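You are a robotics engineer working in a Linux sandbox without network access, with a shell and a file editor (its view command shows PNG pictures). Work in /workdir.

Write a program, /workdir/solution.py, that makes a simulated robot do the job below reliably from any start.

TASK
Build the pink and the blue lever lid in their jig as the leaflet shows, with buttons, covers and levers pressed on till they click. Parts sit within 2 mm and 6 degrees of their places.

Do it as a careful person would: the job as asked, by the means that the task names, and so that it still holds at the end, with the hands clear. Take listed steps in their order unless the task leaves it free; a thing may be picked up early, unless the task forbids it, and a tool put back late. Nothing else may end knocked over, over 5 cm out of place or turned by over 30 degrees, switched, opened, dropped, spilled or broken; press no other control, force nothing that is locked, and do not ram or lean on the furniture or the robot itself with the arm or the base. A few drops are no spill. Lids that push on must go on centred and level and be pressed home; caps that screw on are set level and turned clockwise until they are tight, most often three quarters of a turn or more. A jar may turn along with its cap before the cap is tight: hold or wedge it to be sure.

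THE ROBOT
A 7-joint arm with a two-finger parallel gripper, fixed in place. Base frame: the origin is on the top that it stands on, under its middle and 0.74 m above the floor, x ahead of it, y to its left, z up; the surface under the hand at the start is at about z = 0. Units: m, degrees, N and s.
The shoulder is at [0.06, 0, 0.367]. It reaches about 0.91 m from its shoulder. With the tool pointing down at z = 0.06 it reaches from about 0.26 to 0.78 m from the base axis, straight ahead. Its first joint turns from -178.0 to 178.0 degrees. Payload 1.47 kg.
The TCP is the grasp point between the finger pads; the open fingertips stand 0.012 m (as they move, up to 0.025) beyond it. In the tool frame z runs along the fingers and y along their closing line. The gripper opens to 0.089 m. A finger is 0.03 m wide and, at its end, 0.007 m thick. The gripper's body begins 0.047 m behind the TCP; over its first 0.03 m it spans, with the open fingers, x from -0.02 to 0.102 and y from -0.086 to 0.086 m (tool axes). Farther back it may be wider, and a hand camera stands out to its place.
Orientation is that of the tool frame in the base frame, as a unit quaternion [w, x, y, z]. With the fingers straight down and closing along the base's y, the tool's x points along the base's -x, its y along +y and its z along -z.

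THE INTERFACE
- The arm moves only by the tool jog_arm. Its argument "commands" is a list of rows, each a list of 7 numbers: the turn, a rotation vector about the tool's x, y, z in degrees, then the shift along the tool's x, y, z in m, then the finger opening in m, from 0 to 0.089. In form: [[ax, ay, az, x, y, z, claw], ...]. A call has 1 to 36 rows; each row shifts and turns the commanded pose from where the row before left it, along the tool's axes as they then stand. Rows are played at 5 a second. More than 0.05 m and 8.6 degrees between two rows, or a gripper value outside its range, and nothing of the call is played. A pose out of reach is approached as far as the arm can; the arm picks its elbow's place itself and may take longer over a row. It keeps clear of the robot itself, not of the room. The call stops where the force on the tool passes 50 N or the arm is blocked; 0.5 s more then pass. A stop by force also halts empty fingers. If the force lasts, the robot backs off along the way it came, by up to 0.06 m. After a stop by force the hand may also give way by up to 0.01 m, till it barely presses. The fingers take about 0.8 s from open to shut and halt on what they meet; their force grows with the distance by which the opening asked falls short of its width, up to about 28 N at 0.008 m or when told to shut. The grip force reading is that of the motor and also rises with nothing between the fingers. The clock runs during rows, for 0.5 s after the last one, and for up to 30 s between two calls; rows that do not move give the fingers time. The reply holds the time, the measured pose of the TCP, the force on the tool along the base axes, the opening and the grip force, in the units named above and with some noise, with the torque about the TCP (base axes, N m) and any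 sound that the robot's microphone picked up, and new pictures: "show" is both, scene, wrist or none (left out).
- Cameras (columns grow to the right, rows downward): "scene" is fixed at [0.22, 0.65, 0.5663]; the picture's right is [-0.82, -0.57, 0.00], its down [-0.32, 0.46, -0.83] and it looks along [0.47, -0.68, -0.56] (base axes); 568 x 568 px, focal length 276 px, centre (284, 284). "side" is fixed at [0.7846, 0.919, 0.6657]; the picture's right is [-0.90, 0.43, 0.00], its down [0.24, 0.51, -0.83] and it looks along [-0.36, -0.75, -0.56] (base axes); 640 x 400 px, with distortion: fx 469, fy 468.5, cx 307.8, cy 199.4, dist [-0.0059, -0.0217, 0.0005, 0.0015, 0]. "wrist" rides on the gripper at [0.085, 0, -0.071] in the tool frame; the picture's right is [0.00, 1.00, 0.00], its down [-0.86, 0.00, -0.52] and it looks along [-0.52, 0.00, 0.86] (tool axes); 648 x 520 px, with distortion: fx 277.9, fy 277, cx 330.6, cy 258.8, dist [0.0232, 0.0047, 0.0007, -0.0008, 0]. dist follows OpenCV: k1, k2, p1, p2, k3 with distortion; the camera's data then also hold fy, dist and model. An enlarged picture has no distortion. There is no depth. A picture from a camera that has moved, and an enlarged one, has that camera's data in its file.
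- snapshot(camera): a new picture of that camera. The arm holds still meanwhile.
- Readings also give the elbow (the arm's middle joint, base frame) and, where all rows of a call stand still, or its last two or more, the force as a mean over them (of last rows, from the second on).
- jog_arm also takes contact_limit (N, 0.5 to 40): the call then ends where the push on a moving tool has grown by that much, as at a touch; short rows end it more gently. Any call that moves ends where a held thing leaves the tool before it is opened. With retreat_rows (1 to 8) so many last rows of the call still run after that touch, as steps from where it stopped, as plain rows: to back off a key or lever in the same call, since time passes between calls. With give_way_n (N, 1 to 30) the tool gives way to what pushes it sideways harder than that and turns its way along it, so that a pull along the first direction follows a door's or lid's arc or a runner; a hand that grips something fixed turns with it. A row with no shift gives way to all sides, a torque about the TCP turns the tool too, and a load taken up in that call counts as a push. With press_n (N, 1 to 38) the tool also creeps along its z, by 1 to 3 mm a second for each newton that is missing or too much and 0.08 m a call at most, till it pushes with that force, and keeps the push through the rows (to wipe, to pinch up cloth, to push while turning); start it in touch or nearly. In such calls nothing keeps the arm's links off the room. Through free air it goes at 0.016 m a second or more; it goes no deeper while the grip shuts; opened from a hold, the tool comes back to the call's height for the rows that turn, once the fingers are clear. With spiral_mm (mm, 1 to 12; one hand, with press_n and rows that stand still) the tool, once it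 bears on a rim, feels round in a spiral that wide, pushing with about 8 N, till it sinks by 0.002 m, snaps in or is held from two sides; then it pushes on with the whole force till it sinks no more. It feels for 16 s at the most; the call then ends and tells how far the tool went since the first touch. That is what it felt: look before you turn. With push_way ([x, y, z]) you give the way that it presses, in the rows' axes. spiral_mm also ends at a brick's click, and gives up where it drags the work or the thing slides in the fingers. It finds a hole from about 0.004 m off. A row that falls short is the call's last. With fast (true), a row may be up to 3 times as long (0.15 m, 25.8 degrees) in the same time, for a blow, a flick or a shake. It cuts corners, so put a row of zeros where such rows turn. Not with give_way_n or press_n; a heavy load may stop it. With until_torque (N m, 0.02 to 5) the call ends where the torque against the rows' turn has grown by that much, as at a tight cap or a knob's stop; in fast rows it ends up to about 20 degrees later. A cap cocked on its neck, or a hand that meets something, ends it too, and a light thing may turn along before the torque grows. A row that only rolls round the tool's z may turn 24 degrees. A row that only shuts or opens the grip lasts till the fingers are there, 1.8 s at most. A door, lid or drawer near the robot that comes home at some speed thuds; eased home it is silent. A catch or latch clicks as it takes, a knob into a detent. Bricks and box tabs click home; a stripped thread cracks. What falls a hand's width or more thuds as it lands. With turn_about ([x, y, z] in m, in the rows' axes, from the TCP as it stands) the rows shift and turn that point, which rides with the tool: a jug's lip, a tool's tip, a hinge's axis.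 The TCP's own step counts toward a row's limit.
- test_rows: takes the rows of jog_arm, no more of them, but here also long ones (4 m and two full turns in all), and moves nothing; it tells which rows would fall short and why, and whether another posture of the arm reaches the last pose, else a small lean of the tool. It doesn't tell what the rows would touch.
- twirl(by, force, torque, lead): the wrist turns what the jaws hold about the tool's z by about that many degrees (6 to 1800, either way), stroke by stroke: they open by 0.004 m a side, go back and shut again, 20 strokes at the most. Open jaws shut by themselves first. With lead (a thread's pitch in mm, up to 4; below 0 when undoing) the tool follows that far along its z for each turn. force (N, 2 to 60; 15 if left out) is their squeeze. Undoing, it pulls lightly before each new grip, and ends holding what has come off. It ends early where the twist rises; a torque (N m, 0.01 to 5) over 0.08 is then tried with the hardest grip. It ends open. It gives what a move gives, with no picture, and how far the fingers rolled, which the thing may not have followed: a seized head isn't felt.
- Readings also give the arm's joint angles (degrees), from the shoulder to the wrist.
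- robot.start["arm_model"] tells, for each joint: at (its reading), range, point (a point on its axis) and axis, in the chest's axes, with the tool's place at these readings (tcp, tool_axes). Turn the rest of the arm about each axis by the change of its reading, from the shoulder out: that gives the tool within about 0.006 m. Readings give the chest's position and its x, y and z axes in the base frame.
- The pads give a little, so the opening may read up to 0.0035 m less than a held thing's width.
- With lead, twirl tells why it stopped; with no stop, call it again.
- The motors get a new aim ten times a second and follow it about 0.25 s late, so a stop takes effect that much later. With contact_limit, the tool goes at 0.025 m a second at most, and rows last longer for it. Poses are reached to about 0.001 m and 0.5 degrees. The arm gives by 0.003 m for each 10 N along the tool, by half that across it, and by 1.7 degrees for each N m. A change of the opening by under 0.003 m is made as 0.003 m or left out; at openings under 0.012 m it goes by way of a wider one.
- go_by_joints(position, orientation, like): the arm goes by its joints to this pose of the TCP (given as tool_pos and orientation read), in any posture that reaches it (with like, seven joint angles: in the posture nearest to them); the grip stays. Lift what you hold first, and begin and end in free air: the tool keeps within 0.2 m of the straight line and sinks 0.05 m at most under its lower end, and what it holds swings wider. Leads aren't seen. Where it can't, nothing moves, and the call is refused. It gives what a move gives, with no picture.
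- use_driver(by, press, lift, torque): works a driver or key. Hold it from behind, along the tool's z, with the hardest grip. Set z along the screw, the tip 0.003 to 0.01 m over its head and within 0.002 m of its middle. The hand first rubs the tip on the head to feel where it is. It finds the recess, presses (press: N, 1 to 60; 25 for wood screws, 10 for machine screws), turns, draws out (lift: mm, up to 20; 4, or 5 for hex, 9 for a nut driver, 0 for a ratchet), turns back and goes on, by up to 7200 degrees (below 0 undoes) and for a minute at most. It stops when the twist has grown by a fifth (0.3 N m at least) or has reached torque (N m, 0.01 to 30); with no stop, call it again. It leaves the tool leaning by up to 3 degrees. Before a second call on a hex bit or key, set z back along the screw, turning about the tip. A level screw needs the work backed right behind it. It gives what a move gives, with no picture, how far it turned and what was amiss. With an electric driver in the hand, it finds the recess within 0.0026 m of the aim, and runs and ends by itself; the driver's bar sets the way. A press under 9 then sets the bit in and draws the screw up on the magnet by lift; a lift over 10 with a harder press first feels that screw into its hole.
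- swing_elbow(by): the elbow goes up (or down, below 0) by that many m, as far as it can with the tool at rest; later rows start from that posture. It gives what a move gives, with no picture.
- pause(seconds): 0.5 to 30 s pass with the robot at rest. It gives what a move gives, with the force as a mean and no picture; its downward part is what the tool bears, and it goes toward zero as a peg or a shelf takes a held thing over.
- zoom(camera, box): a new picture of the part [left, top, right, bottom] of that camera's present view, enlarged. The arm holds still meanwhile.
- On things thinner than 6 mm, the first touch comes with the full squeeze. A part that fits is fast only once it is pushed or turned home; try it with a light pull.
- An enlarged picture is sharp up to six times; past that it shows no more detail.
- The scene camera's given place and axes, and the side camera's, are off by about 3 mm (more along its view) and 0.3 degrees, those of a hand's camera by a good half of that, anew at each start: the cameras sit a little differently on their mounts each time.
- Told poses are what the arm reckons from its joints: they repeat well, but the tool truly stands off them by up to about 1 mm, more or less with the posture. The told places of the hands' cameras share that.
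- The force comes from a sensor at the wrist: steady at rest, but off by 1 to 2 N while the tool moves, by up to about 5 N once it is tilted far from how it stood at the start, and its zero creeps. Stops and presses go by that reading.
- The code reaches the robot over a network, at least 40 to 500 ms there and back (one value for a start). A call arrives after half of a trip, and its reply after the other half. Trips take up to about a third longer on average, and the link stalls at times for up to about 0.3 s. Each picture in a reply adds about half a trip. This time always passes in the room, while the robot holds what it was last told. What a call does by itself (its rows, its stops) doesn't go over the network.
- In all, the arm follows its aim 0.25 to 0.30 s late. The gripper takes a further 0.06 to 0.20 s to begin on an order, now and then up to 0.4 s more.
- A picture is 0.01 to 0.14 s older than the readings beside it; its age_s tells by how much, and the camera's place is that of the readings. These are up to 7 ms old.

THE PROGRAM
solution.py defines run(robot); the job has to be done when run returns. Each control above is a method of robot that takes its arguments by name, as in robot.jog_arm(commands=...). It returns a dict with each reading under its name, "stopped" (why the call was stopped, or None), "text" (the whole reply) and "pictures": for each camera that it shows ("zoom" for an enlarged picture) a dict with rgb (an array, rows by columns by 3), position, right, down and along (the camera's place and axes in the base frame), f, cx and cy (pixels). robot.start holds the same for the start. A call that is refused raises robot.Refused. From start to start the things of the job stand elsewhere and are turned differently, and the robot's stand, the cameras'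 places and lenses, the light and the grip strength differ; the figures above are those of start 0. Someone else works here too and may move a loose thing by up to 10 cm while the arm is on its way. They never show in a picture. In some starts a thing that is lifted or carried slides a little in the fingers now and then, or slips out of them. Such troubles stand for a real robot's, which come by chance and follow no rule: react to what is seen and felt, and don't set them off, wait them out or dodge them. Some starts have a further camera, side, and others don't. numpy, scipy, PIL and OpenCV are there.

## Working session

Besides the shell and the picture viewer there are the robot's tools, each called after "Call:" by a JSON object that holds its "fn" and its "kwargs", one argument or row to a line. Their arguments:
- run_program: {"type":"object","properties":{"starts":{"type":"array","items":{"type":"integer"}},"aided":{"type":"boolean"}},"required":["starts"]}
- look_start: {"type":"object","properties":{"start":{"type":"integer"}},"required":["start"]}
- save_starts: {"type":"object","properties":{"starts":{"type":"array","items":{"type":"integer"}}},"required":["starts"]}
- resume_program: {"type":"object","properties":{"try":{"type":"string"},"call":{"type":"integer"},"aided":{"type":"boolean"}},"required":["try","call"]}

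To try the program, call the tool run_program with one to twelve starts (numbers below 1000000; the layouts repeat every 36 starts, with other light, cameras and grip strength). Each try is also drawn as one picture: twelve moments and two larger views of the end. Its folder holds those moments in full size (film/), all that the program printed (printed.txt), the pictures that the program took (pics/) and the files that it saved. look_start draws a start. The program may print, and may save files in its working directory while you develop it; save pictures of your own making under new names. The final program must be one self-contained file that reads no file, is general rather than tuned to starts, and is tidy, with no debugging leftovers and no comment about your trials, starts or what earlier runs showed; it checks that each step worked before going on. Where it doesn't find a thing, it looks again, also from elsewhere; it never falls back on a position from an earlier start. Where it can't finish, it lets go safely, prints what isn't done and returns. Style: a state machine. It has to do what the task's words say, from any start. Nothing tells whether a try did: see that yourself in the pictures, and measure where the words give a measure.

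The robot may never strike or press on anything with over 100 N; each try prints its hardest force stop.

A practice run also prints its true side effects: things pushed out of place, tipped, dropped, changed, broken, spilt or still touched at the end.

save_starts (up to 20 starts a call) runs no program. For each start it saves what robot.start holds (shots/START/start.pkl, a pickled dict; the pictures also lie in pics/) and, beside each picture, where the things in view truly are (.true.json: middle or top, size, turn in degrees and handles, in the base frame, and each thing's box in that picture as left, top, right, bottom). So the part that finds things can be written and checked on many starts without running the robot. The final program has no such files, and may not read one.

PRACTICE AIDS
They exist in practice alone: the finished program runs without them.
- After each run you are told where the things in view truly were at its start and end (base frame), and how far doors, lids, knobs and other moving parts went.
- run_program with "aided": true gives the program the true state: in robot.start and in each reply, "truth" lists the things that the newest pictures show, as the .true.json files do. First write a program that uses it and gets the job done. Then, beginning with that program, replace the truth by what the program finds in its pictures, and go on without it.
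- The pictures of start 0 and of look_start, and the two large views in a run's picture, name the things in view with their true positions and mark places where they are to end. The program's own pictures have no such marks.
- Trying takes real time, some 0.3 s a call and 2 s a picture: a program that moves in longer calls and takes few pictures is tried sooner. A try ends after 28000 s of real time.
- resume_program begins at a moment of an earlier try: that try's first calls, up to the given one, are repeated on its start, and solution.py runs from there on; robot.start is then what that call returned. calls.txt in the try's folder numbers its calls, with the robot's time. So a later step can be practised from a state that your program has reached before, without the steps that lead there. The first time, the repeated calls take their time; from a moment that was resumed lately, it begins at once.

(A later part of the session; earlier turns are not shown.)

```bash
cd /workdir/dev && cat src/a_geometry.py src/b_things.py src/c_vision.py
```

```text
"""Builds the pink and the blue lever lid in their jig.

Lengths are in millimetres and angles in degrees; poses are 4 x 4 matrices.
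The program finds leaflet, jig and parts by fitting their shapes to pictures,
and works through the leaflet's steps with the state machine in class Job.
"""
from collections import namedtuple
from dataclasses import dataclass, field, replace
from functools import cached_property, lru_cache
from itertools import islice, product

import cv2
import numpy as np
from scipy.spatial.transform import Rotation

# ---------------------------------------------------------------- geometry

X, Y, Z = np.eye(3)
SAME = np.eye(4)
inverse = np.linalg.inv
norm = np.linalg.norm


def frame(at=(0, 0, 0), turn=(0, 0, 0)):
    """The pose at a place, turned by a rotation vector."""
    pose = np.eye(4)
    pose[:3, :3] = cv2.Rodrigues(np.radians(np.array(turn, float)))[0]
    pose[:3, 3] = at
    return pose


def turned(axis, angle):
    return frame(turn=axis * angle)


def moved(pose, points):
    """The points, given in the axes of the pose, in the axes that the pose is given in."""
    return np.asarray(points) @ pose[:3, :3].T + pose[:3, 3]


def place_of(pose):
    return pose[..., :3, 3]


def turn_of(pose):
    return Rotation.from_matrix(pose[..., :3, :3]).as_rotvec(degrees=True)


def heading_of(vector):
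    return np.degrees(np.arctan2(vector[..., 1], vector[..., 0]))


def tilt_of(pose):
    return np.degrees(np.arccos(np.clip(pose[2, 2], -1, 1)))


def wrapped(angle):
    return (angle + 180) % 360 - 180


def unit(vectors):
    return vectors / np.maximum(norm(vectors, axis=-1, keepdims=True), 1e-9)


def swing(start, end):
    """The shortest turn that takes one direction to another, as a rotation vector."""
    axis = np.cross(start, end)
    return unit(axis) * np.degrees(np.arctan2(norm(axis), np.dot(start, end)))


def compass(angles):
    """Level unit vectors with these headings."""
    angles = np.radians(angles)
    return np.stack([np.cos(angles), np.sin(angles), np.zeros_like(angles)], -1)


def spaced(start, end, step):
    """Evenly spaced points between two ends, without the ends."""
    start, end = np.array(start, float), np.array(end, float)
    count = max(1, round(norm(end - start) / step))
    return start + np.outer((np.arange(count) + 0.5) / count, end - start)


def strokes(pairs, step):
    """Rows of (point, tangent) along straight lines."""
    rows = [np.empty((0, 6))]
    for start, end in pairs:
        points = spaced(start, end, step)
        rows.append(np.c_[points, np.tile(unit(np.subtract(end, start)), (len(points), 1))])
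    return np.vstack(rows)


# ------------------------------------------------------------------ shapes

class Round:
    """A cylinder, or with another radius at its top a cone, about an upright axis."""

    def __init__(self, radius, bottom, top, top_radius=None, x=0, cut=False):
        self.radii = (radius, top_radius or radius)
        self.heights = (bottom, top)
        self.axis = X * x
        self.cut = cut
        rim = compass(np.arange(0, 360, 15))
        self.corners = np.vstack([self.axis + rim * r + Z * z for r, z in zip(self.radii, self.heights)])

    def distance(self, points):
        z = points[..., 2]
        wall = np.hypot(points[..., 0] - self.axis[0], points[..., 1]) - np.interp(z, self.heights, self.radii)
        return np.maximum(wall, np.maximum(self.heights[0] - z, z - self.heights[1]))

    def edges(self, step):
        rows = []
        for radius, z in zip(self.radii, self.heights):
            angles = np.linspace(0, 360, max(16, round(2 * np.pi * radius / step)), endpoint=False)
            rows.append(np.c_[self.axis + compass(angles) * radius + Z * z, compass(angles + 90)])
        return np.vstack(rows)

    def limbs(self, eye, step):
        """The two lines along which the wall turns away from the eye."""
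        toward = eye - self.axis
        if self.cut or self.radii[0] != self.radii[1] or norm(toward[:2]) <= self.radii[0]:
            return strokes([], step)
        aside = np.degrees(np.arccos(self.radii[0] / norm(toward[:2])))
        feet = self.axis + compass(heading_of(toward) + np.array([aside, -aside])) * self.radii[0]
        return strokes([(foot + Z * self.heights[0], foot + Z * self.heights[1]) for foot in feet], step)


class Prism:
    """A convex anticlockwise outline between two heights, all of it set in a pose."""

    def __init__(self, outline, bottom, top, pose=SAME, cut=False):
        flat = np.c_[outline, np.zeros(len(outline))]
        self.corners = moved(pose, np.vstack([flat + Z * bottom, flat + Z * top]))
        outward = np.vstack([unit(np.cross(np.roll(flat, -1, 0) - flat, Z)), -Z, Z])
        self.normals = outward @ pose[:3, :3].T
        self.offsets = (self.corners @ self.normals.T).max(0)
        self.cut = cut

    def distance(self, points):
        return (points @ self.normals.T - self.offsets).max(-1)

    def edges(self, step):
        low, high = np.split(self.corners, 2)
        return strokes([*zip(low, np.roll(low, 1, 0)), *zip(high, np.roll(high, 1, 0)), *zip(low, high)], step)

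    def limbs(self, eye, step):
        return strokes([], step)


def box(x, y, z, cut=False):
    x, y = sorted(x), sorted(y)
    return Prism([(x[0], y[0]), (x[1], y[0]), (x[1], y[1]), (x[0], y[1])], *z, cut=cut)


class Shape:
    """Pieces that are added or cut away in their order, and marks: further lines to be seen."""

    def __init__(self, pieces, step=1.5, marks=None):
        self.pieces, self.step = pieces, step
        self.marks = strokes([], step) if marks is None else marks
        self.solids = [piece.corners for piece in pieces if not piece.cut]
        self.corners = np.vstack(self.solids)
        self.bounds = box(*zip(self.corners.min(0), self.corners.max(0)))
        self.middle = self.bounds.corners.mean(0)
        self.radius = norm(self.corners - self.middle, axis=1).max()

    def distance(self, points):
        """About how far the points are outside the shape; below zero inside."""
        result = np.full(points.shape[:-1], np.inf)
        for piece in self.pieces:
            distance = piece.distance(points)
            result = np.maximum(result, -distance) if piece.cut else np.minimum(result, distance)
        return result

    def filled(self, lines):
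        """The share of a small ring round each line's point that lies in the material."""
        first = unit(np.cross(lines[:, 3:], [0.31, 0.53, 0.79]))
        second = np.cross(lines[:, 3:], first)
        ring = 0.2 * compass(np.arange(0, 360, 12))
        points = lines[:, None, :3] + ring[:, :1] * first[:, None] + ring[:, 1:2] * second[:, None]
        return (self.distance(points) < 0).mean(1)

    @cached_property
    def edges(self):
        lines = np.vstack([piece.edges(self.step) for piece in self.pieces])
        lines = lines[np.unique(lines[:, :3].round(2) + 0.0, axis=0, return_index=True)[1]]
        share = self.filled(lines)
        creased = (abs(share - 0.5) > 0.08) & (abs(share - 0.5) < 0.45)
        return np.vstack([lines[creased], self.marks])

    def lines(self, eye):
        limbs = np.vstack([piece.limbs(eye, self.step) for piece in self.pieces])
        return np.vstack([self.edges, limbs[abs(self.filled(limbs) - 0.5) < 0.1]])

    def hides(self, points, eye):
        """Which of the points the shape hides from the eye (all in the shape's axes)."""
        rays = unit(eye - points)
        nearest = ((self.middle - points) * rays).sum(1)
        travelled = np.maximum(nearest - self.radius, 0.6)
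        hidden = np.zeros(len(points), bool)
        active = np.flatnonzero(norm(points + rays * nearest[:, None] - self.middle, axis=1) < self.radius)
        while len(active):
            distance = self.distance(points[active] + rays[active] * travelled[active, None])
            hidden[active] = distance < -0.12
            travelled[active] += np.maximum(distance, 0.5)
            active = active[~hidden[active] & (travelled[active] < nearest[active] + self.radius)]
        return hidden


def label_marks(x):
    corners = [(x - 25, 39, 12.2), (x + 25, 39, 12.2), (x + 25, 53, 12.2), (x - 25, 53, 12.2)]
    return strokes(zip(corners, np.roll(corners, 1, 0)), 3)


def nest_pieces(x):
    return [Round(36, 11, 26, x=x), Round(26.2, 20, 60, x=x, cut=True), Round(26.2, 24.5, 26, 27.7, x=x, cut=True),
            Round(18.2, 12, 60, x=x, cut=True), Round(18.2, 19, 20, 19.2, x=x, cut=True)]


JIG = Shape([box((-99, 99), (-44, 54), (0, 12)), box((-123, 123), (-12, 12), (0, 4)), *nest_pieces(55), *nest_pieces(-55)], 3,
            np.vstack([label_marks(55), label_marks(-55)]))

VALVE = Shape([Round(17.5, 0, 3.3), Round(3.5, 3.3, 45), Round(3.5, 45, 46, 2.5)])
SEAL = Shape([Round(17, 0, 3), Round(7, 3, 11), Round(3.9, 0, 11, cut=True)])
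STOPPER = Shape([Round(24, 0, 3.5, 25.5), Round(25.5, 3.5, 23), Round(25.5, 23, 24, 24.5), Round(22.4, 13.3, 60, cut=True),
                 Round(14, 0, 1.8, 13.6, cut=True), Round(13.6, 1.8, 11.7, 3.9, cut=True), Round(3.9, 0, 13.3, cut=True)], 2)
BUTTON = Shape([Round(7, 0, 10), Round(7, 10, 11, 2), Round(3.7, 0, 8, cut=True), Round(4.4, 0, 0.7, 3.7, cut=True)], 1,
               Round(7, 7.75, 8.05).edges(1.5))
COVER = Shape([Round(30, 0, 26.8), Prism([(14.4, -7.6), (29, -7.6), (33.9, 0), (29, 7.6), (14.4, 7.6)], 18, 26.8),
               Round(30, 0, 18), box((-29, 14.4), (-7.6, 7.6), (18, 26.8), cut=True),
               box((-31, -28), (-7.6, 7.6), (18, 28), cut=True), Round(9, 14, 18, cut=True),
               Round(22.4, 0, 14, cut=True), Round(26.7, 0, 4.6, 26, cut=True)], 2)
SLOT_ENDS = Shape([box((-40, 40), (-7, 7), (17, 28)), box((-12, 12), (-8, 8), (16, 29), cut=True)])
LEVER = Shape([box((-12.5, 33), (-7, 7), (0.4, 3.6)), box((29.2, 33), (-7, 7), (-5, 0.4)),
               Prism([(-12.5, -8.9), (-12.5, 8.9), (-28.4, 8.9), (-31.5, 7.6), (-32.8, 4.5), (-32.8, -4.5),
                      (-31.5, -7.6), (-28.4, -8.9)], 0.7, 8.5)])
SPRING = Shape([Round(5.8, 0, 15.7), Round(4.7, 0, 15.7, cut=True)], 0.8)
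TURNS = np.linspace(0, 6, 150)
COIL = 5.1 * compass(360 * TURNS) + np.outer(np.interp(TURNS, (0, 1, 5, 6), (0.4, 1.65, 14.55, 15.8)), Z)
REST = Shape([box((-24.7, 24.7), (-15.5, 15.5), (0, 4)), box((-24.7, 24.7), (-4.7, 4.7), (4, 17.5))], 2)
LEAFLET = Shape([Prism([(-56, 264), (92, 0), (95, 0), (-54, 266)], -210, 210, frame(turn=np.full(3, 120 / np.sqrt(3)))),
                 box((-210, 210), (-97, 93), (0, 2))], 10)
WALLS = Shape([box((-900, 900), (-300, -105), (0, 1200)), box((-900, -650), (-105, 1200), (0, 1200)),
               box((650, 900), (-105, 1200), (0, 1200))])
BENCH = box((-620, 620), (-85, 660), (-10, 10))
MID_BENCH = box((-540, 540), (-20, 560), (-10, 10))
TABLE = Shape([box((-1500, 1500), (-1500, 1500), (-100, 0))])
POLE = Shape([Round(32, 100, 1000)], 10)
STAND = Shape([box((-138, 139), (-131, 217), (69, 103)), Round(110, 0, 69), Round(63, 103, 290, x=60),
               Round(100, 290, 440, x=60)], 10)


@dataclass(eq=False)
class Kind:
    """A kind of thing: its colours, and the turns from upright in which it can lie on the bench."""
    name: str
    shape: Shape
    colours: tuple
    lies: tuple = ((0, 0, 0),)
    is_round: bool = True

    @property
    def rolls(self):
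        return self.is_round and any(0 < lie[1] < 180 for lie in self.lies)


KINDS = {kind.name: kind for kind in (
    Kind("valve", VALVE, ("pale",), ((0, 0, 0), (0, 108, 0))),
    Kind("seal", SEAL, ("orange",), ((0, 0, 0), (0, 90, 0), (0, 180, 0))),
    Kind("stopper", STOPPER, ("pink", "blue"), ((0, 0, 0), (0, 90, 0), (0, 180, 0))),
    Kind("spring", SPRING, ("wire",), ((0, 0, 0), (0, 90, 0))),
    Kind("button", BUTTON, ("red",), ((0, 0, 0), (0, 90, 0), (0, 180, 0))),
    Kind("cover", COVER, ("pink", "blue"), ((0, 0, 0), (0, -90, 0), (0, 180, 0)), False),
    Kind("lever", LEVER, ("pale",), ((0, -5, 0), (90, 0, 0), (-90, 0, 0), (179.7, 0, -10)), False),
    Kind("rest", REST, ("black",), is_round=False))}
JIG_KIND = Kind("jig", JIG, ("grey",), is_round=False)


@dataclass(eq=False)
class Thing:
    """Something in the room. The margin is the distance to keep from it, the weight how well it was seen.

    Its rivals are other ways to lie that fit the picture nearly as well.
    """
    name: str
    shape: Shape
    pose: np.ndarray
    margin: float = 1.5
    colour: str = ""
    weight: float = 0
    examined: bool = False
    tints: list = field(default_factory=list)
    rivals: list = field(default_factory=list)

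    @property
    def middle(self):
        return moved(self.pose, self.shape.middle)

    @property
    def corners(self):
        return moved(self.pose, self.shape.corners)

    def stands_over(self, point):
        footprint = cv2.convexHull(np.float32(self.corners[:, :2]))
        return cv2.pointPolygonTest(footprint, (float(point[0]), float(point[1])), True) > -3

    def overlaps(self, other):
        """Whether two sightings cannot both be true; a part may well lie on a rest."""
        alike = (self.name == "rest") == (other.name == "rest")
        return alike and (self.stands_over(other.middle) or other.stands_over(self.middle))


def fingertip(gap):
    """How far the fingertips stand beyond the TCP at this opening."""
    return 12 + 55 * (np.sqrt(1 - (0.6448 - (89 - gap) / 110) ** 2) - 0.7644)


def hand_boxes(gap):
    """The hand as ranges of x, y and z in the tool's axes: first the two blades, then the rest."""
    half, tip = gap / 2, fingertip(gap)
    fingers = [((-x, x), sorted((side * (half + inner), side * (half + outer))), (tip - back, tip - front))
               for x, inner, outer, front, back in ((15, 0, 7, 0, 42), (9, 7, 12.5, 14, 42), (15, 3, 17, 42, 56),
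                                                    (17, 3, 32, 55, 72))
               for side in (1, -1)]
    reach = 50 + 0.41 * gap
    return fingers + [((-21, 21), (-reach, reach), (-80, -47)), ((-38, 38), (-55, 55), (-150, -80)),
                      ((62, 104), (-22, 22), (-102, -52)), ((38, 80), (-15, 15), (-150, -95)),
                      ((-78, -38), (-28, 28), (-155, -85))]


@lru_cache(None)
def hand_shape(gap):
    return Shape([box(*ranges) for ranges in hand_boxes(gap)[:9]], 5)


@lru_cache(None)
def hand_balls(gap):
    """Rows of (x, y, z, radius) that cover the hand's surface."""
    rows = []
    for number, ranges in enumerate(hand_boxes(gap)):
        step, radius = (5, 0) if number < 4 else (9, 1.5) if number < 8 else (18, 4)
        grid = np.array(list(product(*(np.linspace(a, b, int(np.ceil((b - a) / step)) + 1) for a, b in ranges))))
        skin = grid[box(*ranges).distance(grid) > -0.01]
        rows.append(np.c_[skin, np.full(len(skin), radius)])
    return np.vstack(rows)
# ---------------------------------------------------------------- pictures

CUBE = np.array(list(product((-1, 1), repeat=3)))


def painted(outlines, size):
    mask = np.zeros(tuple(size[::-1]), np.uint8)
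    for outline in outlines:
        cv2.fillConvexPoly(mask, np.int32(outline.clip(-6e4, 6e4) * 8), 1, shift=3)
    return mask


def disc(radius):
    return cv2.getStructuringElement(cv2.MORPH_ELLIPSE, (2 * round(min(radius, 20)) + 1,) * 2)


class View:
    """A picture, freed of distortion, with its camera's pose and the screens that hide parts of it."""

    def __init__(self, picture, pose=None, screens=()):
        self.rgb = np.ascontiguousarray(picture["rgb"], np.uint8)
        self.size = np.array(self.rgb.shape[1::-1])
        self.focal = picture["f"]
        self.centre = np.array([picture["cx"], picture["cy"]]) - 0.5
        if "dist" in picture:
            ideal = np.array([[self.focal, 0, self.centre[0]], [0, self.focal, self.centre[1]], [0, 0, 1]])
            lens = ideal * np.diag([0, picture["fy"] / self.focal - 1, 0]) + ideal
            self.rgb = cv2.undistort(self.rgb, lens, np.array(picture["dist"]), None, ideal)
        if pose is None:
            axes = np.column_stack([picture["right"], picture["down"], picture["along"]])
            pose = frame(np.array(picture["position"]) * 1000, Rotation.from_matrix(axes).as_rotvec(degrees=True))
        self.pose = pose
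        self.screens = list(screens)

    @property
    def eye(self):
        return place_of(self.pose)

    def project(self, points):
        local = (np.asarray(points) - self.eye) @ self.pose[:3, :3]
        return self.centre + self.focal * local[..., :2] / np.maximum(local[..., 2:], 1)

    def on_level(self, pixels, height):
        """Where the rays through the pixels meet a level plane."""
        flat = (np.asarray(pixels) - self.centre) / self.focal
        rays = np.concatenate([flat, np.ones_like(flat[..., :1])], -1) @ self.pose[:3, :3].T
        return self.eye + rays * (height - self.eye[2]) / np.minimum(rays[..., 2:], -0.05)

    def scale(self, points):
        """Pixels to the millimetre at the points."""
        return self.focal / np.maximum((np.asarray(points) - self.eye) @ self.pose[:3, 2], 1)

    @property
    def bench_scale(self):
        return self.scale(self.on_level(self.size / 2, 0))

    def frames(self, points):
        pixels = self.project(points)
        return ((pixels > 3) & (pixels < self.size - 4)).all(-1)

    def shows(self, points, screens=()):
        """Which points lie in the picture and behind none of the screens."""
        shown = self.frames(points)
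        for screen in [*self.screens, *screens]:
            back = inverse(screen.pose)
            shown[shown] = ~screen.shape.hides(moved(back, points[shown]), moved(back, self.eye))
        return shown

    @cached_property
    def slopes(self):
        """The colours' slopes along the rows and along the columns, in units of the picture's grain."""
        smooth = cv2.GaussianBlur(self.rgb.astype(np.float32), (0, 0), 1.0)
        across, down = (cv2.Sobel(smooth, -1, *order, scale=1 / 8) for order in ((1, 0), (0, 1)))
        grain = 1.0 + 1.5 * np.median(norm(across[::4, ::4], axis=-1))
        return across / grain, down / grain

    @cached_property
    def tones(self):
        """Each pixel's redness, brightness and blueness, as logarithms."""
        red, green, blue = np.log(cv2.GaussianBlur(self.rgb.astype(np.float32), (0, 0), 1) + 10).transpose(2, 0, 1)
        return np.dstack([red - green, green, blue - green])

    @cached_property
    def contrasts(self):
        """How each pixel's tones differ from those of the green bench top round it."""
        red, _, blue = self.tones.transpose(2, 0, 1)
        green = (red < -0.22) & (red + blue < -0.18)
        usual = np.median(blue[green]) if green.any() else 0
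        top = cv2.erode(np.uint8(green & (cv2.blur(blue, (5, 5)) < usual + 0.05)), np.ones((7, 7)))
        sums = cv2.resize(np.dstack([self.tones, np.ones_like(red)]) * top[..., None], None, fx=0.125, fy=0.125,
                          interpolation=cv2.INTER_AREA)
        sums = cv2.GaussianBlur(sums, (0, 0), 2.5) + 0.01 * cv2.GaussianBlur(sums, (0, 0), 12) + 1e-5 * sums.mean((0, 1))
        return self.tones - cv2.resize(sums[..., :3] / (sums[..., 3:] + 1e-12), tuple(self.size))

    @cached_property
    def covered(self):
        """How surely each pixel shows something else than the bench top, from 0 to 1; slits and bores count as covered."""
        red, bright, blue = self.contrasts.transpose(2, 0, 1)
        strangeness = np.maximum(red + 0.8 * blue.clip(0) + 0.3 * (bright - 0.15).clip(0), 2.4 * cv2.blur(blue, (3, 3)))
        covered = np.clip(strangeness / 0.16 - 0.5, 0, 1)
        covered = cv2.morphologyEx(covered, cv2.MORPH_CLOSE, disc(1.2 * self.bench_scale))
        _, labels, stats, _ = cv2.connectedComponentsWithStats(np.uint8(covered < 0.7))
        return np.maximum(covered, ((stats[:, 4] < 90 * self.bench_scale ** 2)[labels]) & (labels > 0))

    @cached_property
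    def stencil(self):
        """A view that shows no other edges than those against the bench top."""
        cx, cy = self.centre + 0.5
        return View({"rgb": np.dstack([60 * self.covered] * 3), "f": self.focal, "cx": cx, "cy": cy}, self.pose, self.screens)

    @cached_property
    def colours(self):
        """For each colour's name the pixels that may have it. Glare turns any colour white."""
        red, _, blue = self.tones.transpose(2, 0, 1)
        bright = self.contrasts[..., 1]
        plain = (red > -0.13) & (red < 0.18) & (abs(blue) < 0.18)
        glare = 0.7 * (plain & (bright > 0.5))
        glints = cv2.dilate(cv2.morphologyEx(bright, cv2.MORPH_TOPHAT, disc(2 * self.bench_scale)), disc(2 * self.bench_scale))
        return {"pale": plain * np.clip(1 + 2 * bright, 0, 1), "black": plain * np.clip(-8 * bright, 0, 1),
                "grey": 1.0 * (red < 0.18), "wire": (red < 0.18) * np.clip(8 * glints - 0.6, 0, 1),
                "orange": 1.0 * ((red > 0.2) & (blue < -0.15)),
                "red": np.maximum((red > 0.35) & (blue > -0.22), 0.5 * (red > 0.12)),
                "pink": np.maximum((red > 0.1) & (red < 0.75) & (blue > -0.15), glare),
                "blue": np.maximum((red < -0.03) & (blue - red > 0.12), glare)}

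    def outlines(self, shape, pose, grow=0):
        """Convex polygons that make up the silhouette of the shape, grown by so much."""
        steps = grow * CUBE if grow else np.zeros((1, 3))
        solids = [self.ahead(moved(pose, solid[:, None] + steps).reshape(-1, 3)) for solid in shape.solids]
        return [cv2.convexHull(np.float32(self.project(corners)))[:, 0] for corners in solids if len(corners)]

    def ahead(self, corners):
        """The corners of as much of a convex solid as lies ahead of the camera."""
        depths = (corners - self.eye) @ self.pose[:3, 2] - 25
        front = depths > 0
        shares = depths[front, None] / (depths[front, None] - depths[~front])
        cuts = corners[front, None] + shares[..., None] * (corners[~front] - corners[front, None])
        return np.vstack([corners[front], cuts.reshape(-1, 3)])

    def silhouette(self, things, grow=0):
        """The pixels that the things cover, each grown by so many times its margin."""
        return painted([outline for thing in things for outline in
                        self.outlines(thing.shape, thing.pose, grow * thing.margin)], self.size) > 0

    def edges_near(self, pixels, normals, reach):
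        """Offsets and weights of the four clearest edges that cross each pixel's normal within reach."""
        steps = np.arange(-np.ceil(reach) - 1, np.ceil(reach) + 1.1, 0.7)
        spots = (pixels[:, None] + normals[:, None] * steps[:, None]).astype(np.float32)
        across, down = (cv2.remap(slope, spots, None, cv2.INTER_LINEAR) for slope in self.slopes)
        nx, ny = normals.astype(np.float32).T[:, :, None, None]
        strength = norm(across * nx + down * ny, axis=-1)
        aligned = np.maximum(strength - 1.2 * norm(down * nx - across * ny, axis=-1), 0)[:, 1:-1]
        before, here, after = strength[:, :-2], strength[:, 1:-1], strength[:, 2:]
        weights = ((here > before) & (here >= after)) * aligned ** 2 / (aligned ** 2 + 1 + 2 * aligned)
        offsets = steps[1:-1] + 0.35 * (before - after) / np.minimum(before - 2 * here + after, -1e-6)
        best = np.argsort(-weights, axis=1)[:, :4]
        return np.take_along_axis(offsets, best, 1).clip(-999, 999), np.take_along_axis(weights, best, 1)


Fit = namedtuple("Fit", "pose support seen")


def sight_lines(view, shape, pose, screens):
    """The shape's visible edge points and, for each, the normal in the picture."""
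    lines = shape.lines(moved(inverse(pose), view.eye))
    points, tangents = moved(pose, lines[:, :3]), lines[:, 3:] @ pose[:3, :3].T
    along = view.project(points + 0.1 * tangents) - view.project(points)
    keep = view.shows(points, [Thing("", shape, pose), *screens]) & (norm(along, axis=1) > 0.03 * view.scale(points))
    return points[keep], unit(along[keep]) @ [[0, 1], [-1, 0]]


def fit(shape, pose, views, spread, screens=(), axes=SAME, pivot=None, mount_spread=(0,) * 6):
    """Moves a shape till its edges lie on those in the views.

    The spread says how far off the pose may be: three shifts along the axes, and three turns about
    them through the pivot. With a mount_spread the views' common camera mount is corrected as well.
    The support is the share of the visible edges that were found.
    """
    spreads = np.array([*spread, *mount_spread], float)
    free = spreads > 0
    pivot = shape.middle if pivot is None else pivot
    basis = axes[:3, :3]
    total = np.zeros(free.sum())
    random = np.random.default_rng(0)
    support = seen = 0
    for scatter, starts in ((1, 60), (0.4, 20), (0.1, 1), (0.03, 1)):
        origin = moved(pose, pivot)
        gathered = []
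        for view in views:
            points, normals = sight_lines(view, shape, pose, screens)
            if len(points) < 5:
                continue
            pixels, scale = view.project(points), view.scale(points)
            slant = -((pixels - view.centre) * normals).sum(1) / view.focal
            pull = np.c_[normals, slant] @ view.pose[:3, :3].T
            effect = np.c_[pull @ basis, np.radians(np.cross(points - origin, pull)) @ basis,
                           -pull @ view.pose[:3, :3], -np.radians(np.cross(points - view.eye, pull)) @ view.pose[:3, :3]]
            effect = effect[:, free] * spreads[free]
            blur = max(0.2, 0.8 / np.median(scale))
            reach = 2.2 * scatter * np.percentile(norm(effect, axis=1), 90) + 4 * blur
            offsets, weights = view.edges_near(pixels, normals, reach * np.median(scale))
            gathered.append((effect, offsets / scale[:, None], weights, np.full(len(points), blur)))
        if not gathered:
            return Fit(pose, 0, 0)
        effect, offsets, weights, blur = (np.concatenate(column) for column in zip(*gathered))
        tries = scatter * random.normal(size=(starts, len(total))) * (np.arange(starts) > 0)[:, None]
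        step, support = settle(effect, offsets, weights, blur, tries, total, scatter)
        seen = len(effect) * shape.step
        total += step
        change = np.zeros(12)
        change[free] = step * spreads[free]
        pose = frame(origin + basis @ change[:3], basis @ change[3:6]) @ frame(-origin) @ pose
        for view in views:
            view.pose = view.pose @ frame(change[6:9], change[9:])
    return Fit(pose, support, seen)


def settle(effect, offsets, weights, blur, tries, total, scatter):
    """Lets each try slide onto the nearest edges; gives the best one and its support."""
    count = effect.shape[1]
    worth = min(0.25, 60 / len(effect))
    products = (effect[:, :, None] * effect[:, None]).reshape(len(effect), -1)
    wide = 0.4 * scatter * np.percentile(norm(effect, axis=1), 75)
    for share in (1, 0.7, 0.5, 0.3, 0.15, 0, 0, 0):
        width = blur + share * wide
        misses = offsets - (tries @ effect.T)[..., None]
        pulls = weights * np.exp(-0.5 * (misses / width[:, None]) ** 2)
        held = pulls.sum(-1)
        trust = worth * np.minimum(held, 1) / width ** 2
        miss = (pulls * misses).sum(-1) / (held + 1e-9)
        stiffness = (trust @ products).reshape(-1, count, count) + np.eye(count)
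        tries = tries + np.linalg.solve(stiffness, ((trust * miss) @ effect - total - tries)[..., None])[..., 0]
    found = pulls.max(-1)
    best = np.argmax(worth * found.sum(1) - 0.25 * ((total + tries) ** 2).sum(1))
    return tries[best], found[best].mean()
```

```bash
cd /workdir/dev && cat src/d_arm.py src/e_finding.py
```

```text
# --------------------------------------------------------------------- arm

PIVOT = 60 * X
SHOULDER = PIVOT + 367 * Z
WRIST = -247 * Z  # in the tool's axes
OPEN = 89


def polar(pose):
    """A hand pose as azimuth, radius, height, two leans and spin; at no spin the camera is outermost."""
    offset = place_of(pose) - PIVOT
    local = turned(Z, -heading_of(offset)) @ pose
    lean = swing(-Z, local[:3, 2])
    spin = heading_of((frame(turn=-lean) @ local)[:3, 0])
    return np.array([heading_of(offset), norm(offset[:2]), offset[2], lean[0], lean[1], spin])


def spin_of(pose):
    """The spin of a hand whose closing line is level."""
    return wrapped(heading_of(pose[:3, 1]) + 90 - heading_of(place_of(pose) - PIVOT))


def from_polar(azimuth, radius, height, roll, pitch, spin):
    return (frame(PIVOT + compass(azimuth) * radius + Z * height, Z * azimuth) @ frame(turn=(roll, pitch, 0))
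            @ turned(Z, spin) @ turned(X, 180))


def sweep(start, goal, step=36):
    """The poses of an arc round the robot, close enough together for rows of a move."""
    first, last = polar(start), polar(goal)
    change = last - first
    length = norm([np.radians(change[0]) * max(first[1], last[1]), change[1], change[2]])
    angle = abs(change[0] + change[5]) + norm(change[3:5]) + abs(change[0]) * np.radians(norm(last[3:5]) + norm(change[3:5]))
    count = int(max(1, np.ceil(length / step), np.ceil(angle / 8)))
    return [from_polar(*first + change * (k + 1) / count) for k in range(count)]


def line(start, goal, step=36):
    """The poses of a straight move."""
    change = inverse(start) @ goal
    shift, turn = place_of(change), turn_of(change)
    count = int(max(1, np.ceil(norm(shift) / step), np.ceil(norm(turn) / 8)))
    return [start @ frame(shift * (k + 1) / count, turn * (k + 1) / count) for k in range(count)]


def between(*stops):
    """The postures of straight moves by the joints from stop to stop."""
    return [joints for first, last in zip(stops, stops[1:])
            for joints in np.linspace(first, last, 2 + int((abs(last - first) * [4, 4, 3, 3, 2, 2, 1]).max() / 8))]


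def raised(pose, by):
    return frame(Z * by) @ pose


def backed(pose, by):
    return pose @ frame(-Z * by)


def agree(first, second, shift, turn):
    change = inverse(first) @ second
    return norm(place_of(change)) < shift and norm(turn_of(change)) < turn


class Chain:
    """The arm's joints, from the model that the robot gives of itself."""

    def __init__(self, start, tool):
        model, chest = start["arm_model"], np.array(start["chest axes"])
        self.zero, self.tool = np.array(model["at"]), tool
        self.low, self.high = np.array(model["range"]).T + [[6], [-6]]
        self.low[3], self.high[3] = 36, self.high[3] + 4  # the elbow may fold nearly shut, but not stretch out
        self.points = (np.array(model["point"]) @ chest + start["chest position"]) * 1000
        self.axes = unit(np.array(model["axis"]) @ chest)

    def forward(self, joints):
        """The tool's pose, and each joint's place and axis."""
        pose, points, axes = SAME, [], []
        for point, axis, angle in zip(self.points, self.axes, joints - self.zero):
            points.append(moved(pose, point))
            axes.append(pose[:3, :3] @ axis)
            step = turned(axis, angle)
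            step[:3, 3] = point - step[:3, :3] @ point
            pose = pose @ step
        return pose @ self.tool, np.array(points), np.array(axes)

    def solve(self, goal, joints, rounds, ease=np.ones(7), slack=0):
        """The posture near this one that reaches the goal within the joints' ranges, or None."""
        for _ in range(rounds):
            pose, points, axes = self.forward(joints)
            twist = cv2.Rodrigues(goal[:3, :3] @ pose[:3, :3].T)[0].ravel()
            error = np.r_[place_of(goal) - place_of(pose), 200 * twist]
            if norm(error) < 0.5:
                return joints if ((joints > self.low - slack) & (joints < self.high + slack)).all() else None
            effect = np.c_[np.cross(axes, place_of(pose) - points), 200 * axes].T * ease
            step = ease * np.degrees(effect.T @ np.linalg.solve(effect @ effect.T + 30 * np.eye(6), error))
            joints = joints + step / max(1, abs(step).max() / 20)
        return None

    def plain(self, goal):
        """The posture for a goal that keeps the elbow upright, or None."""
        azimuth, radius, *_, spin = polar(goal)
        guess = np.array([azimuth, radius / 10 - 15, 0, 200 - radius / 5, 0, radius / 12, -spin])
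        return self.solve(goal, guess, 25, np.array([1, 1, 0.3, 1, 1, 1, 1]))

    def follow(self, poses, joints):
        """The postures in which the arm would pass the poses, or None."""
        postures, slack = [], np.maximum(joints - self.high, self.low - joints).clip(0) + 1
        for pose in poses:
            joints = self.solve(pose, joints, 8, slack=slack)
            if joints is None:
                return None
            postures.append(joints)
        return postures

    def crossings(self, first, last):
        """Rows of postures that lead from one to another: straight by the joints, or with the hand kept to an arc."""
        yield np.linspace(first, last, 2 + int(abs(last - first)[0] / 70))
        arc = np.linspace(polar(self.forward(first)[0]), polar(self.forward(last)[0]), 5)
        stops = [self.solve(from_polar(*place), guess, 25) for place, guess in zip(arc, np.linspace(first, last, 5))]
        if all(stop is not None for stop in stops):
            yield stops

    def balls(self, joints):
        """Rows of (x, y, z, radius) that cover the arm from the upper arm to the wrist."""
        tool, points, axes = self.forward(joints)
        wrist = moved(tool, WRIST)
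        links = ((points[1], points[2], 60), (points[3], points[5], 66), (points[5], wrist, 58),
                 (wrist, moved(tool, -160 * Z), 48), (points[3] - 45 * axes[3], points[3] + 45 * axes[3], 58))
        return np.vstack([np.c_[np.linspace(a, b, 6), np.full(6, radius)] for a, b, radius in links])


class Arm:
    """The robot's controls in millimetres. The aim is the pose that the robot was last told."""

    def __init__(self, robot):
        self.robot = robot
        self.clicks = 0
        self.read(robot.start)
        self.aim, self.claw = self.pose, min(self.gap, OPEN)
        self.chain = Chain(robot.start, self.pose)

    def read(self, reply):
        turn = Rotation.from_quat(np.roll(reply["orientation"], -1)).as_rotvec(degrees=True)
        self.pose = frame(np.array(reply["tool_pos"]) * 1000, turn)
        self.joints = np.array(reply["joint angles"], float)
        self.gap = reply["finger_gap"] * 1000
        self.force = np.array(reply.get("mean force", reply["wrist_force"]), float)
        self.stopped = reply["stopped"]
        self.clicks += any(sound in str(reply.get("heard", "")) for sound in ("snap", "click"))
        trace(self, reply)  #dbg

    def play(self, poses, claw=None, **options):
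        """Goes through the poses; False if the robot stopped on the way."""
        self.claw = self.claw if claw is None else claw
        for first in range(0, len(poses), 36):
            path = [self.aim, *poses[first:first + 36]]
            steps = [inverse(a) @ b for a, b in zip(path, path[1:])]
            rows = [[*turn_of(step).tolist(), *(place_of(step) / 1000).tolist(), self.claw / 1000] for step in steps]
            self.read(self.robot.jog_arm(commands=rows, **options))
            self.aim = path[-1]
            if self.stopped:
                self.aim = self.pose.copy()
                if "contact_limit" in options:
                    way = unit(place_of(path[-1]) - place_of(path[0]))
                    self.aim = frame(way * (way @ (place_of(self.pose) - place_of(path[0])))) @ path[0]
                return False
        return True

    def go(self, goal, step=36, **options):
        """A straight move through free air, after which aim and pose have to agree."""
        arrived = self.play(line(self.aim, goal, step), **options)
        self.trim()
        return arrived

    def trim(self):
        """Draws the aim toward the pose, so that small errors in keeping track of it die away."""
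        error = inverse(self.aim) @ self.pose
        share = 1 if norm(place_of(error)) > 2.5 else 0.12
        self.aim = self.aim @ frame(share * place_of(error), share * turn_of(error))

    def feel(self, goal, limit, step=3):
        """A slow straight move, slowest toward its end, that stops at a touch; True if it touched."""
        poses = [self.aim, *line(self.aim, goal, step)]
        near = max(0, len(poses) - 1 - round(6 / step))
        return not self.play(poses[1:near + 1] + line(poses[near], goal, step / 2), contact_limit=limit)

    def centre(self, goal, within, point=(0, 0, 0)):
        """Overdrives the aim sideways till this point of the hand, whose joints stick a little, stands as at the goal."""
        for _ in range(4):
            error = (moved(goal, point) - moved(self.pose, point)) * (1, 1, 0)
            if norm(error) > within:
                self.play([frame(0.7 * error) @ self.aim])

    def rub(self, depth, radius):
        """Bears down and goes round a small circle, so that what is held slips off a rim."""
        low = raised(self.aim, -depth)
        self.play([low, *(frame(radius * way) @ low for way in compass(np.arange(0, 361, 45))), low])

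    def grip(self, claw):
        self.play([self.aim], claw)

    def rest(self):
        self.read(self.robot.pause(seconds=0.5))

    def take_posture(self, joints):
        """Goes straight by the joints; where the robot declines that, the hand takes the same way by rows."""
        goal = self.chain.forward(joints)[0]
        turn = np.roll(Rotation.from_matrix(goal[:3, :3]).as_quat(), 1)
        try:
            self.read(self.robot.go_by_joints(position=(place_of(goal) / 1000).tolist(), orientation=turn.tolist(),
                                              like=joints.tolist()))
        except self.robot.Refused:
            note('REFUSED', joints)  #dbg
            stops = [self.aim, *(self.chain.forward(posture)[0] for posture in between(self.joints, joints)[1:])]
            return self.play([pose for a, b in zip(stops, stops[1:]) for pose in line(a, b)])
        self.aim = self.pose if self.stopped else goal
        return not self.stopped
# ----------------------------------------------------------------- finding

def find_leaflet(views):
    """Tries every place and heading for a sheet that is brighter than what lies round it."""
    up = unit(np.array([0, -149, 266]))
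    corners = [Y * 95 + X * x + up * s for x, s in ((-210, 0), (210, 0), (210, 305), (-210, 305))]
    border = strokes(zip(corners, np.roll(corners, -1, 0)), 50)
    outward = 16 * np.cross(border[:, 3:], np.cross(X, up))
    grid = np.array(list(product(range(-300, 900, 20), range(-800, 800, 20), [0])))
    places = grid[abs(norm(grid - PIVOT, axis=1) - 580) < 280]
    headings = np.arange(0, 360, 5)
    scores = np.zeros((len(headings), len(places)))
    for view in views:
        bright = cv2.blur(cv2.morphologyEx(view.rgb.min(-1), cv2.MORPH_CLOSE, np.ones((3, 3))), (3, 3)) / np.float32(80)
        for row, heading in zip(scores, headings):
            facing = (view.eye - places) @ compass(heading + 90) > 0
            probes = places[facing, None] + moved(turned(Z, heading), border[:, :3] + [outward, -outward])[:, None]
            if facing.any():
                outer, inner = (cv2.remap(bright, view.project(side).astype(np.float32), None, cv2.INTER_LINEAR,
                                          borderValue=np.nan) for side in probes)
                row[facing] += np.nan_to_num(np.clip(inner - outer, -1, 1)).mean(1)
    row, column = np.unravel_index(scores.argmax(), scores.shape)
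    away = (PIVOT - places[column]) @ compass(headings[row] + 90) < 0
    pose = frame(places[column], Z * (headings[row] + 180 * away))
    return fit(LEAFLET, pose, views, (12, 12, 0, 0, 0, 3))


def lying(shape, turn, heading, place):
    """The pose in which the shape, turned so, lies on the bench with its middle over the place."""
    pose = turned(Z, heading) @ frame(turn=turn)
    return frame([*(place - moved(pose, shape.middle))[:2], -moved(pose, shape.corners)[:, 2].min()]) @ pose


def end_for_end(shape, pose):
    return pose @ frame(2 * shape.middle * Z, 180 * X)


Match = namedtuple("Match", "pose area share shown")


class Patch:
    """The part of a view round one spot that is not bench top, at about a pixel to the millimetre."""

    def __init__(self, view, spot, clear, size):
        self.view, self.bench = view, clear
        rows, columns = np.nonzero(spot)
        self.place = view.on_level(np.array([columns.mean(), rows.mean()]), 8)
        self.zoom = min(1, 1.3 / view.scale(self.place), 200 / size / view.scale(self.place))
        self.unit = self.zoom * view.scale(self.place)
        rim = size * view.scale(self.place)
        self.corner = np.array([columns.min(), rows.min()]) - rim
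        self.size = np.int32((np.array([np.ptp(columns), np.ptp(rows)]) + 2 * rim) * self.zoom)
        self.clear, self.spot = self.cut(clear), self.cut(spot)
        self.covered = self.cut(view.covered) * self.clear

    def cut(self, picture):
        shift = np.c_[np.eye(2), -self.corner] * self.zoom
        return cv2.warpAffine(cv2.blur(np.float32(picture), (round(1 / self.zoom),) * 2), shift, tuple(self.size))

    def evidence(self, colour):
        """Above zero where a pixel speaks for a thing of this colour, below where it speaks against one."""
        return self.covered * (1.2 * self.cut(self.view.colours[colour]) + 0.8) - self.clear

    def match(self, shape, pose, evidence, slide=True):
        """The pose slid to where its silhouette gathers most evidence."""
        outlines = [(outline - self.corner) * self.zoom for outline in self.view.outlines(shape, pose)]
        low, high = np.floor(np.vstack(outlines).min(0)), np.ceil(np.vstack(outlines).max(0))
        if (high - low >= self.size - 1).any():
            return Match(pose, 0, 0, 0)
        mask = np.float32(painted([outline - low for outline in outlines], np.int32(high - low + 1)))
        sums = cv2.matchTemplate(evidence, mask, cv2.TM_CCORR)
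        if slide:
            sums *= cv2.matchTemplate(self.spot, mask, cv2.TM_CCORR) > 0.3 * min(mask.sum(), self.spot.sum())
            x, y = cv2.minMaxLoc(sums)[3]
            middle = moved(pose, shape.middle)
            pose = frame(self.view.on_level(self.view.project(middle) + ((x, y) - low) / self.zoom, middle[2]) - middle) @ pose
        else:
            x, y = np.int32(low.clip(0, np.array(sums.shape[::-1]) - 1))
        shown = (self.clear[y:y + mask.shape[0], x:x + mask.shape[1]] * mask).sum() / mask.sum()
        return Match(pose, sums[y, x] / self.unit ** 2, sums[y, x] / mask.sum() / max(shown, 0.5), shown)

    def guesses(self, kind):
        """For each way in which a kind can lie: its colour, the evidence for it and its matches, the best first."""
        colour = max(kind.colours, key=lambda name: (self.evidence(name) * self.spot).sum())
        evidence = self.evidence(colour)
        if (evidence.clip(0) * self.spot).sum() < 0.12 * (kind.shape.radius * self.unit) ** 2:
            return
        groups = []
        for turn in kind.lies:
            level = max(np.abs(turn)) in (0, 180)
            count = 1 if kind.is_round and level else 12 if kind.shape.radius < 12 else 36 if kind.name != "jig" else 72
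            groups.append([self.match(kind.shape, lying(kind.shape, turn, heading, self.place), evidence)
                           for heading in np.arange(count) * 360 / count])
        for matches in [sum(groups, [])] if kind.name == "spring" else groups:
            yield colour, evidence, sorted(matches, key=lambda match: -match.area)

    def refined(self, kind, match, evidence, screens):
        """A match's pose fitted to the picture's details, and the match for that pose."""
        if kind.name == "spring":
            fits = coil_fits(self.view, moved(match.pose, SPRING.middle), self.bench)
            return max(fits, key=lambda found: found.support), match
        level = kind.is_round and abs(match.pose[2, 2]) > 0.99
        turn, loose = 0 if level else 8 if kind.shape.radius < 100 else 3, kind.name == "lever"
        found = fit(kind.shape, match.pose, [self.view], (1.5, 1.5, 5 * loose, 2 * loose, 6 * loose, turn), screens,
                    axes=turned(Z, heading_of(match.pose[:3, 0])))
        return found, self.match(kind.shape, found.pose, evidence, slide=False)


def support_of(shape, pose, view, screens, blur, zone=None):
    """The share of the shape's visible edges, or of those in a zone, that have an edge of the picture within the blur."""
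    points, normals = sight_lines(view, shape, pose, screens)
    if zone:
        inside = zone.distance(moved(inverse(pose), points)) < 0
        points, normals = points[inside], normals[inside]
    if len(points) < 5:
        return 0
    scale = view.scale(points)
    offsets, weights = view.edges_near(view.project(points), normals, 3 * blur * np.median(scale))
    return (weights * np.exp(-0.5 * (offsets / scale[:, None] / blur) ** 2)).max(1).mean()


def pointed(cover, view):
    """A cover's pose, or that pose turned by half: whichever has pointer and open end where the view shows them."""
    return max((cover.pose, cover.pose @ turned(Z, 180)), key=lambda pose: support_of(COVER, pose, view, (), 0.8, SLOT_ENDS))


def coil_fits(view, place, bench):
    """A fit for each way in which a spring can stand or lie near the place; its support tells how like it the picture is."""
    scale = view.scale(place)
    zoom = min(1.5, 4 / scale)
    corner, fine = view.project(place) - 17 * scale, scale * zoom
    half = int(12.5 * fine)
    wire = np.float32(view.contrasts[..., 0] + 0.3 * view.contrasts[..., 1].clip(0)) * bench
    wire = cv2.warpAffine(cv2.GaussianBlur(wire, (0, 0), 0.4 / zoom), np.c_[np.eye(2), -corner] * zoom, (int(34 * fine),) * 2)
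    fits = []
    for (tilt, heading), roll in product([(0, 0), *product([90], range(0, 180, 5))], range(0, 360, 30)):
        pose = lying(SPRING, Y * tilt, heading, place) @ turned(Z, roll)
        middle = moved(pose, SPRING.middle)
        pixels = (view.project(moved(pose, COIL)) - view.project(middle)) * zoom + half
        drawn = cv2.polylines(np.zeros((2 * half, 2 * half), np.uint8), [np.int32(8 * pixels)], False, 255,
                              max(1, round(0.9 * fine)), cv2.LINE_AA, 3)
        drawn = cv2.GaussianBlur(np.float32(drawn), (0, 0), 0.2 * fine + 0.3)
        _, likeness, _, offset = cv2.minMaxLoc(cv2.matchTemplate(wire, drawn, cv2.TM_CCOEFF_NORMED))
        shift = view.on_level(corner + np.add(offset, half) / zoom, middle[2]) - middle
        fits.append(Fit(frame(shift) @ pose, likeness - 0.48 - 0.03 * (tilt > 0), 0))
    return fits


def explain(patch, kinds, screens):
    """The thing that accounts best for the patch, or None."""
    view, ranked = patch.view, [(0, None)]
    guesses = [(kind, *guess) for kind in kinds for guess in patch.guesses(kind)]
    most = max([1, *(matches[0].area for *_, matches in guesses if matches[0].share > 0.3)])
    for kind, colour, evidence, matches in guesses:
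        least, share = max(0.75 * most, 0.8 * matches[0].area, 1), 0.22 if kind.name == "spring" else 0.35
        matches = [match for match in matches if match.area > least and match.share > share - 0.05]
        matches.sort(key=lambda match: -support_of(kind.shape, match.pose, view, screens, 1.2))
        for match in matches[:1 if kind.is_round else 3]:
            found, match = patch.refined(kind, match, evidence, screens)
            if match.share > share and found.support > (0.3 if kind.name == "lever" else 0.15):
                weight = min(view.scale(patch.place), 4) * match.shown ** 3
                merit = match.area / most + found.support + 0.12 * (tilt_of(found.pose) < 40)
                ranked.append((merit, Thing(kind.name, kind.shape, found.pose, colour=colour, weight=weight)))
                ranked[-1][1].info = (round(match.area), round(float(match.share), 2), round(float(match.shown), 2), round(float(found.support), 2))  #dbg
    top, best = max(ranked, key=lambda pair: pair[0])
    for merit, thing in ranked[1:]:
        if thing.name == best.name and abs(tilt_of(thing.pose) - tilt_of(best.pose)) > 45 and merit > top - 0.3:
            best.rivals.append(thing.pose)
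    return best


def bench_pixels(view, screens, bench):
    """The pixels that look at the bench top past the screens, and not too flatly."""
    places = view.on_level(np.stack(np.meshgrid(*map(np.arange, view.size)), -1), 0)
    on_bench = (BENCH.distance(moved(inverse(bench), places)) < 0) & (norm(places - view.eye, axis=-1) < 3 * view.eye[2])
    hidden = cv2.dilate(np.uint8(view.silhouette([*view.screens, *screens], 1.5)), disc(1.5 * view.bench_scale))
    return on_bench & (hidden == 0)


def sightings(view, kinds, screens, clear):
    """The things of these kinds that lie in the clear pixels, and the places of doubtful spots."""
    scale = view.bench_scale
    left = cv2.morphologyEx(np.uint8((view.covered > 0.5) & clear), cv2.MORPH_CLOSE, disc(scale))
    radii = [kind.shape.radius for kind in kinds]
    things, doubts = [], []
    while True:
        left = cv2.morphologyEx(left, cv2.MORPH_OPEN, disc(1.3 * scale))
        count, labels, stats, _ = cv2.connectedComponentsWithStats(left)
        if count < 2 or stats[1:, 4].max() < (0.8 * min(radii) * scale) ** 2:
            return things, doubts
        spot = labels == 1 + stats[1:, 4].argmax()
        patch = Patch(view, spot, clear, 1.5 * max(radii))
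        thing = explain(patch, kinds, [*screens, *things])
        taken = view.silhouette([thing], 1) if thing else spot
        if not (taken & spot).any():
            thing, taken = None, spot
        if thing and view.frames(thing.corners).mean() > 0.9:
            things.append(thing)
        else:
            doubts.append(thing.middle if thing else patch.place)
        clear = clear & ~taken
        left[taken] = 0


def fit_held(part, view, hand, pivot):
    """Where a held part is: as it was taken, or else slid down between the fingers."""
    axes, turn = turned(Z, heading_of(hand[:3, 1]) - 90), 0.7 * (not KINDS[part.name].is_round)
    sag = 1 if np.ptp(part.shape.corners[:, 1]) > 40 else 0  # only a wide part's size in the picture tells its height well
    found = fit(part.shape, part.pose, [view], (0.4, 0.4, sag, 0.5, 2, turn), axes=axes, pivot=pivot)
    for drop in (3, 8, 13, 18):
        if found.support < 0.42:
            slid = fit(part.shape, raised(part.pose, -drop), [view], (0.4, 0.4, 2.5, 0.5, 5, turn), axes=axes, pivot=pivot)
            found = slid if slid.support > found.support + 0.07 else found
    return found


def fit_lie(part, views, screens):
    """How a part lies: as it seemed to, like one of its rivals or end for end, whichever explains most edges."""
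    poses = [part.pose, *part.rivals]
    poses += [end_for_end(part.shape, pose) for pose in poses if abs(tilt_of(pose) - 90) < 5]
    fits = [fit(part.shape, pose, views, (1.5, 1.5, 0, 0, 0, 8), screens) for pose in poses]
    note('  lies', *(f'{show(f.pose)} {f.support:.2f} {(f.support - 0.3) * f.seen:.0f};' for f in fits))  #dbg
    return max(fits, key=lambda found: (found.support - 0.3) * found.seen).pose


def fit_spring(spring, views, screens, bench):
    """How a spring stands or lies; in one view alone, the two can look much the same."""
    fits = [coil_fits(view, spring.middle, bench_pixels(view, screens, bench)) for view in views]
    note('  coil', *(f'{show(a.pose)} {a.support:.2f} {b.support:.2f};' for a, b in (max(list(zip(*fits))[k], key=lambda p: p[0].support + p[1].support) for k in (slice(12), slice(12, None)))))  #dbg
    return max(zip(*fits), key=lambda pair: pair[0].support + pair[1].support)[0].pose


def fit_lever(lever, views, screens):
    """How a lever lies: on any of its faces, flat on the bench or else propped up on something."""
    heading, ray = heading_of(lever.pose[:3, 0]), views[0].eye - lever.middle
    ranked = []
    for turn, rise in product(KINDS["lever"].lies, (0, 6, 13)):
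        height = moved(lying(LEVER, turn, 0, 0 * Z), LEVER.middle)[2] + rise
        pose = raised(lying(LEVER, turn, heading, lever.middle + ray / ray[2] * (height - lever.middle[2])), rise)
        spread = (3, 3, 3, 6, 8, 3) if rise else (3, 3, 0.4, 0.5, 0.5, 3)
        found = fit(LEVER, pose, views, spread, screens, axes=turned(Z, heading))
        sunk = max(0, -1.5 - moved(found.pose, LEVER.corners)[:, 2].min())
        ranked.append((found.support + 0.04 * (not rise) - 0.05 * sunk, found.pose))
    note('  stereo', *(f'{show(p)} {s:.2f};' for s, p in sorted(ranked, key=lambda pair: -pair[0])[:1]), np.round([100 * s for s, p in ranked]))  #dbg
    return max(ranked, key=lambda pair: pair[0])[1]


def label_contrast(jig, views):
    """By how much the label at the jig's +x is redder than the other one."""
    lines = [moved(jig, spaced((x - 23, 46, 12), (x + 23, 46, 12), 2)) for x in (55, -55)]
    pink, blue = (np.median([cv2.remap(view.tones[..., 0], np.float32([view.project(line)]), None, cv2.INTER_LINEAR)
                             for view in views]) for line in lines)
    return pink - blue


def tint_of(view, thing):
    """How bright and creamy a pale thing looks against the bench."""
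    _, bright, blue = np.median(view.contrasts[view.silhouette([thing])], 0)
    return bright - 10 * blue
```

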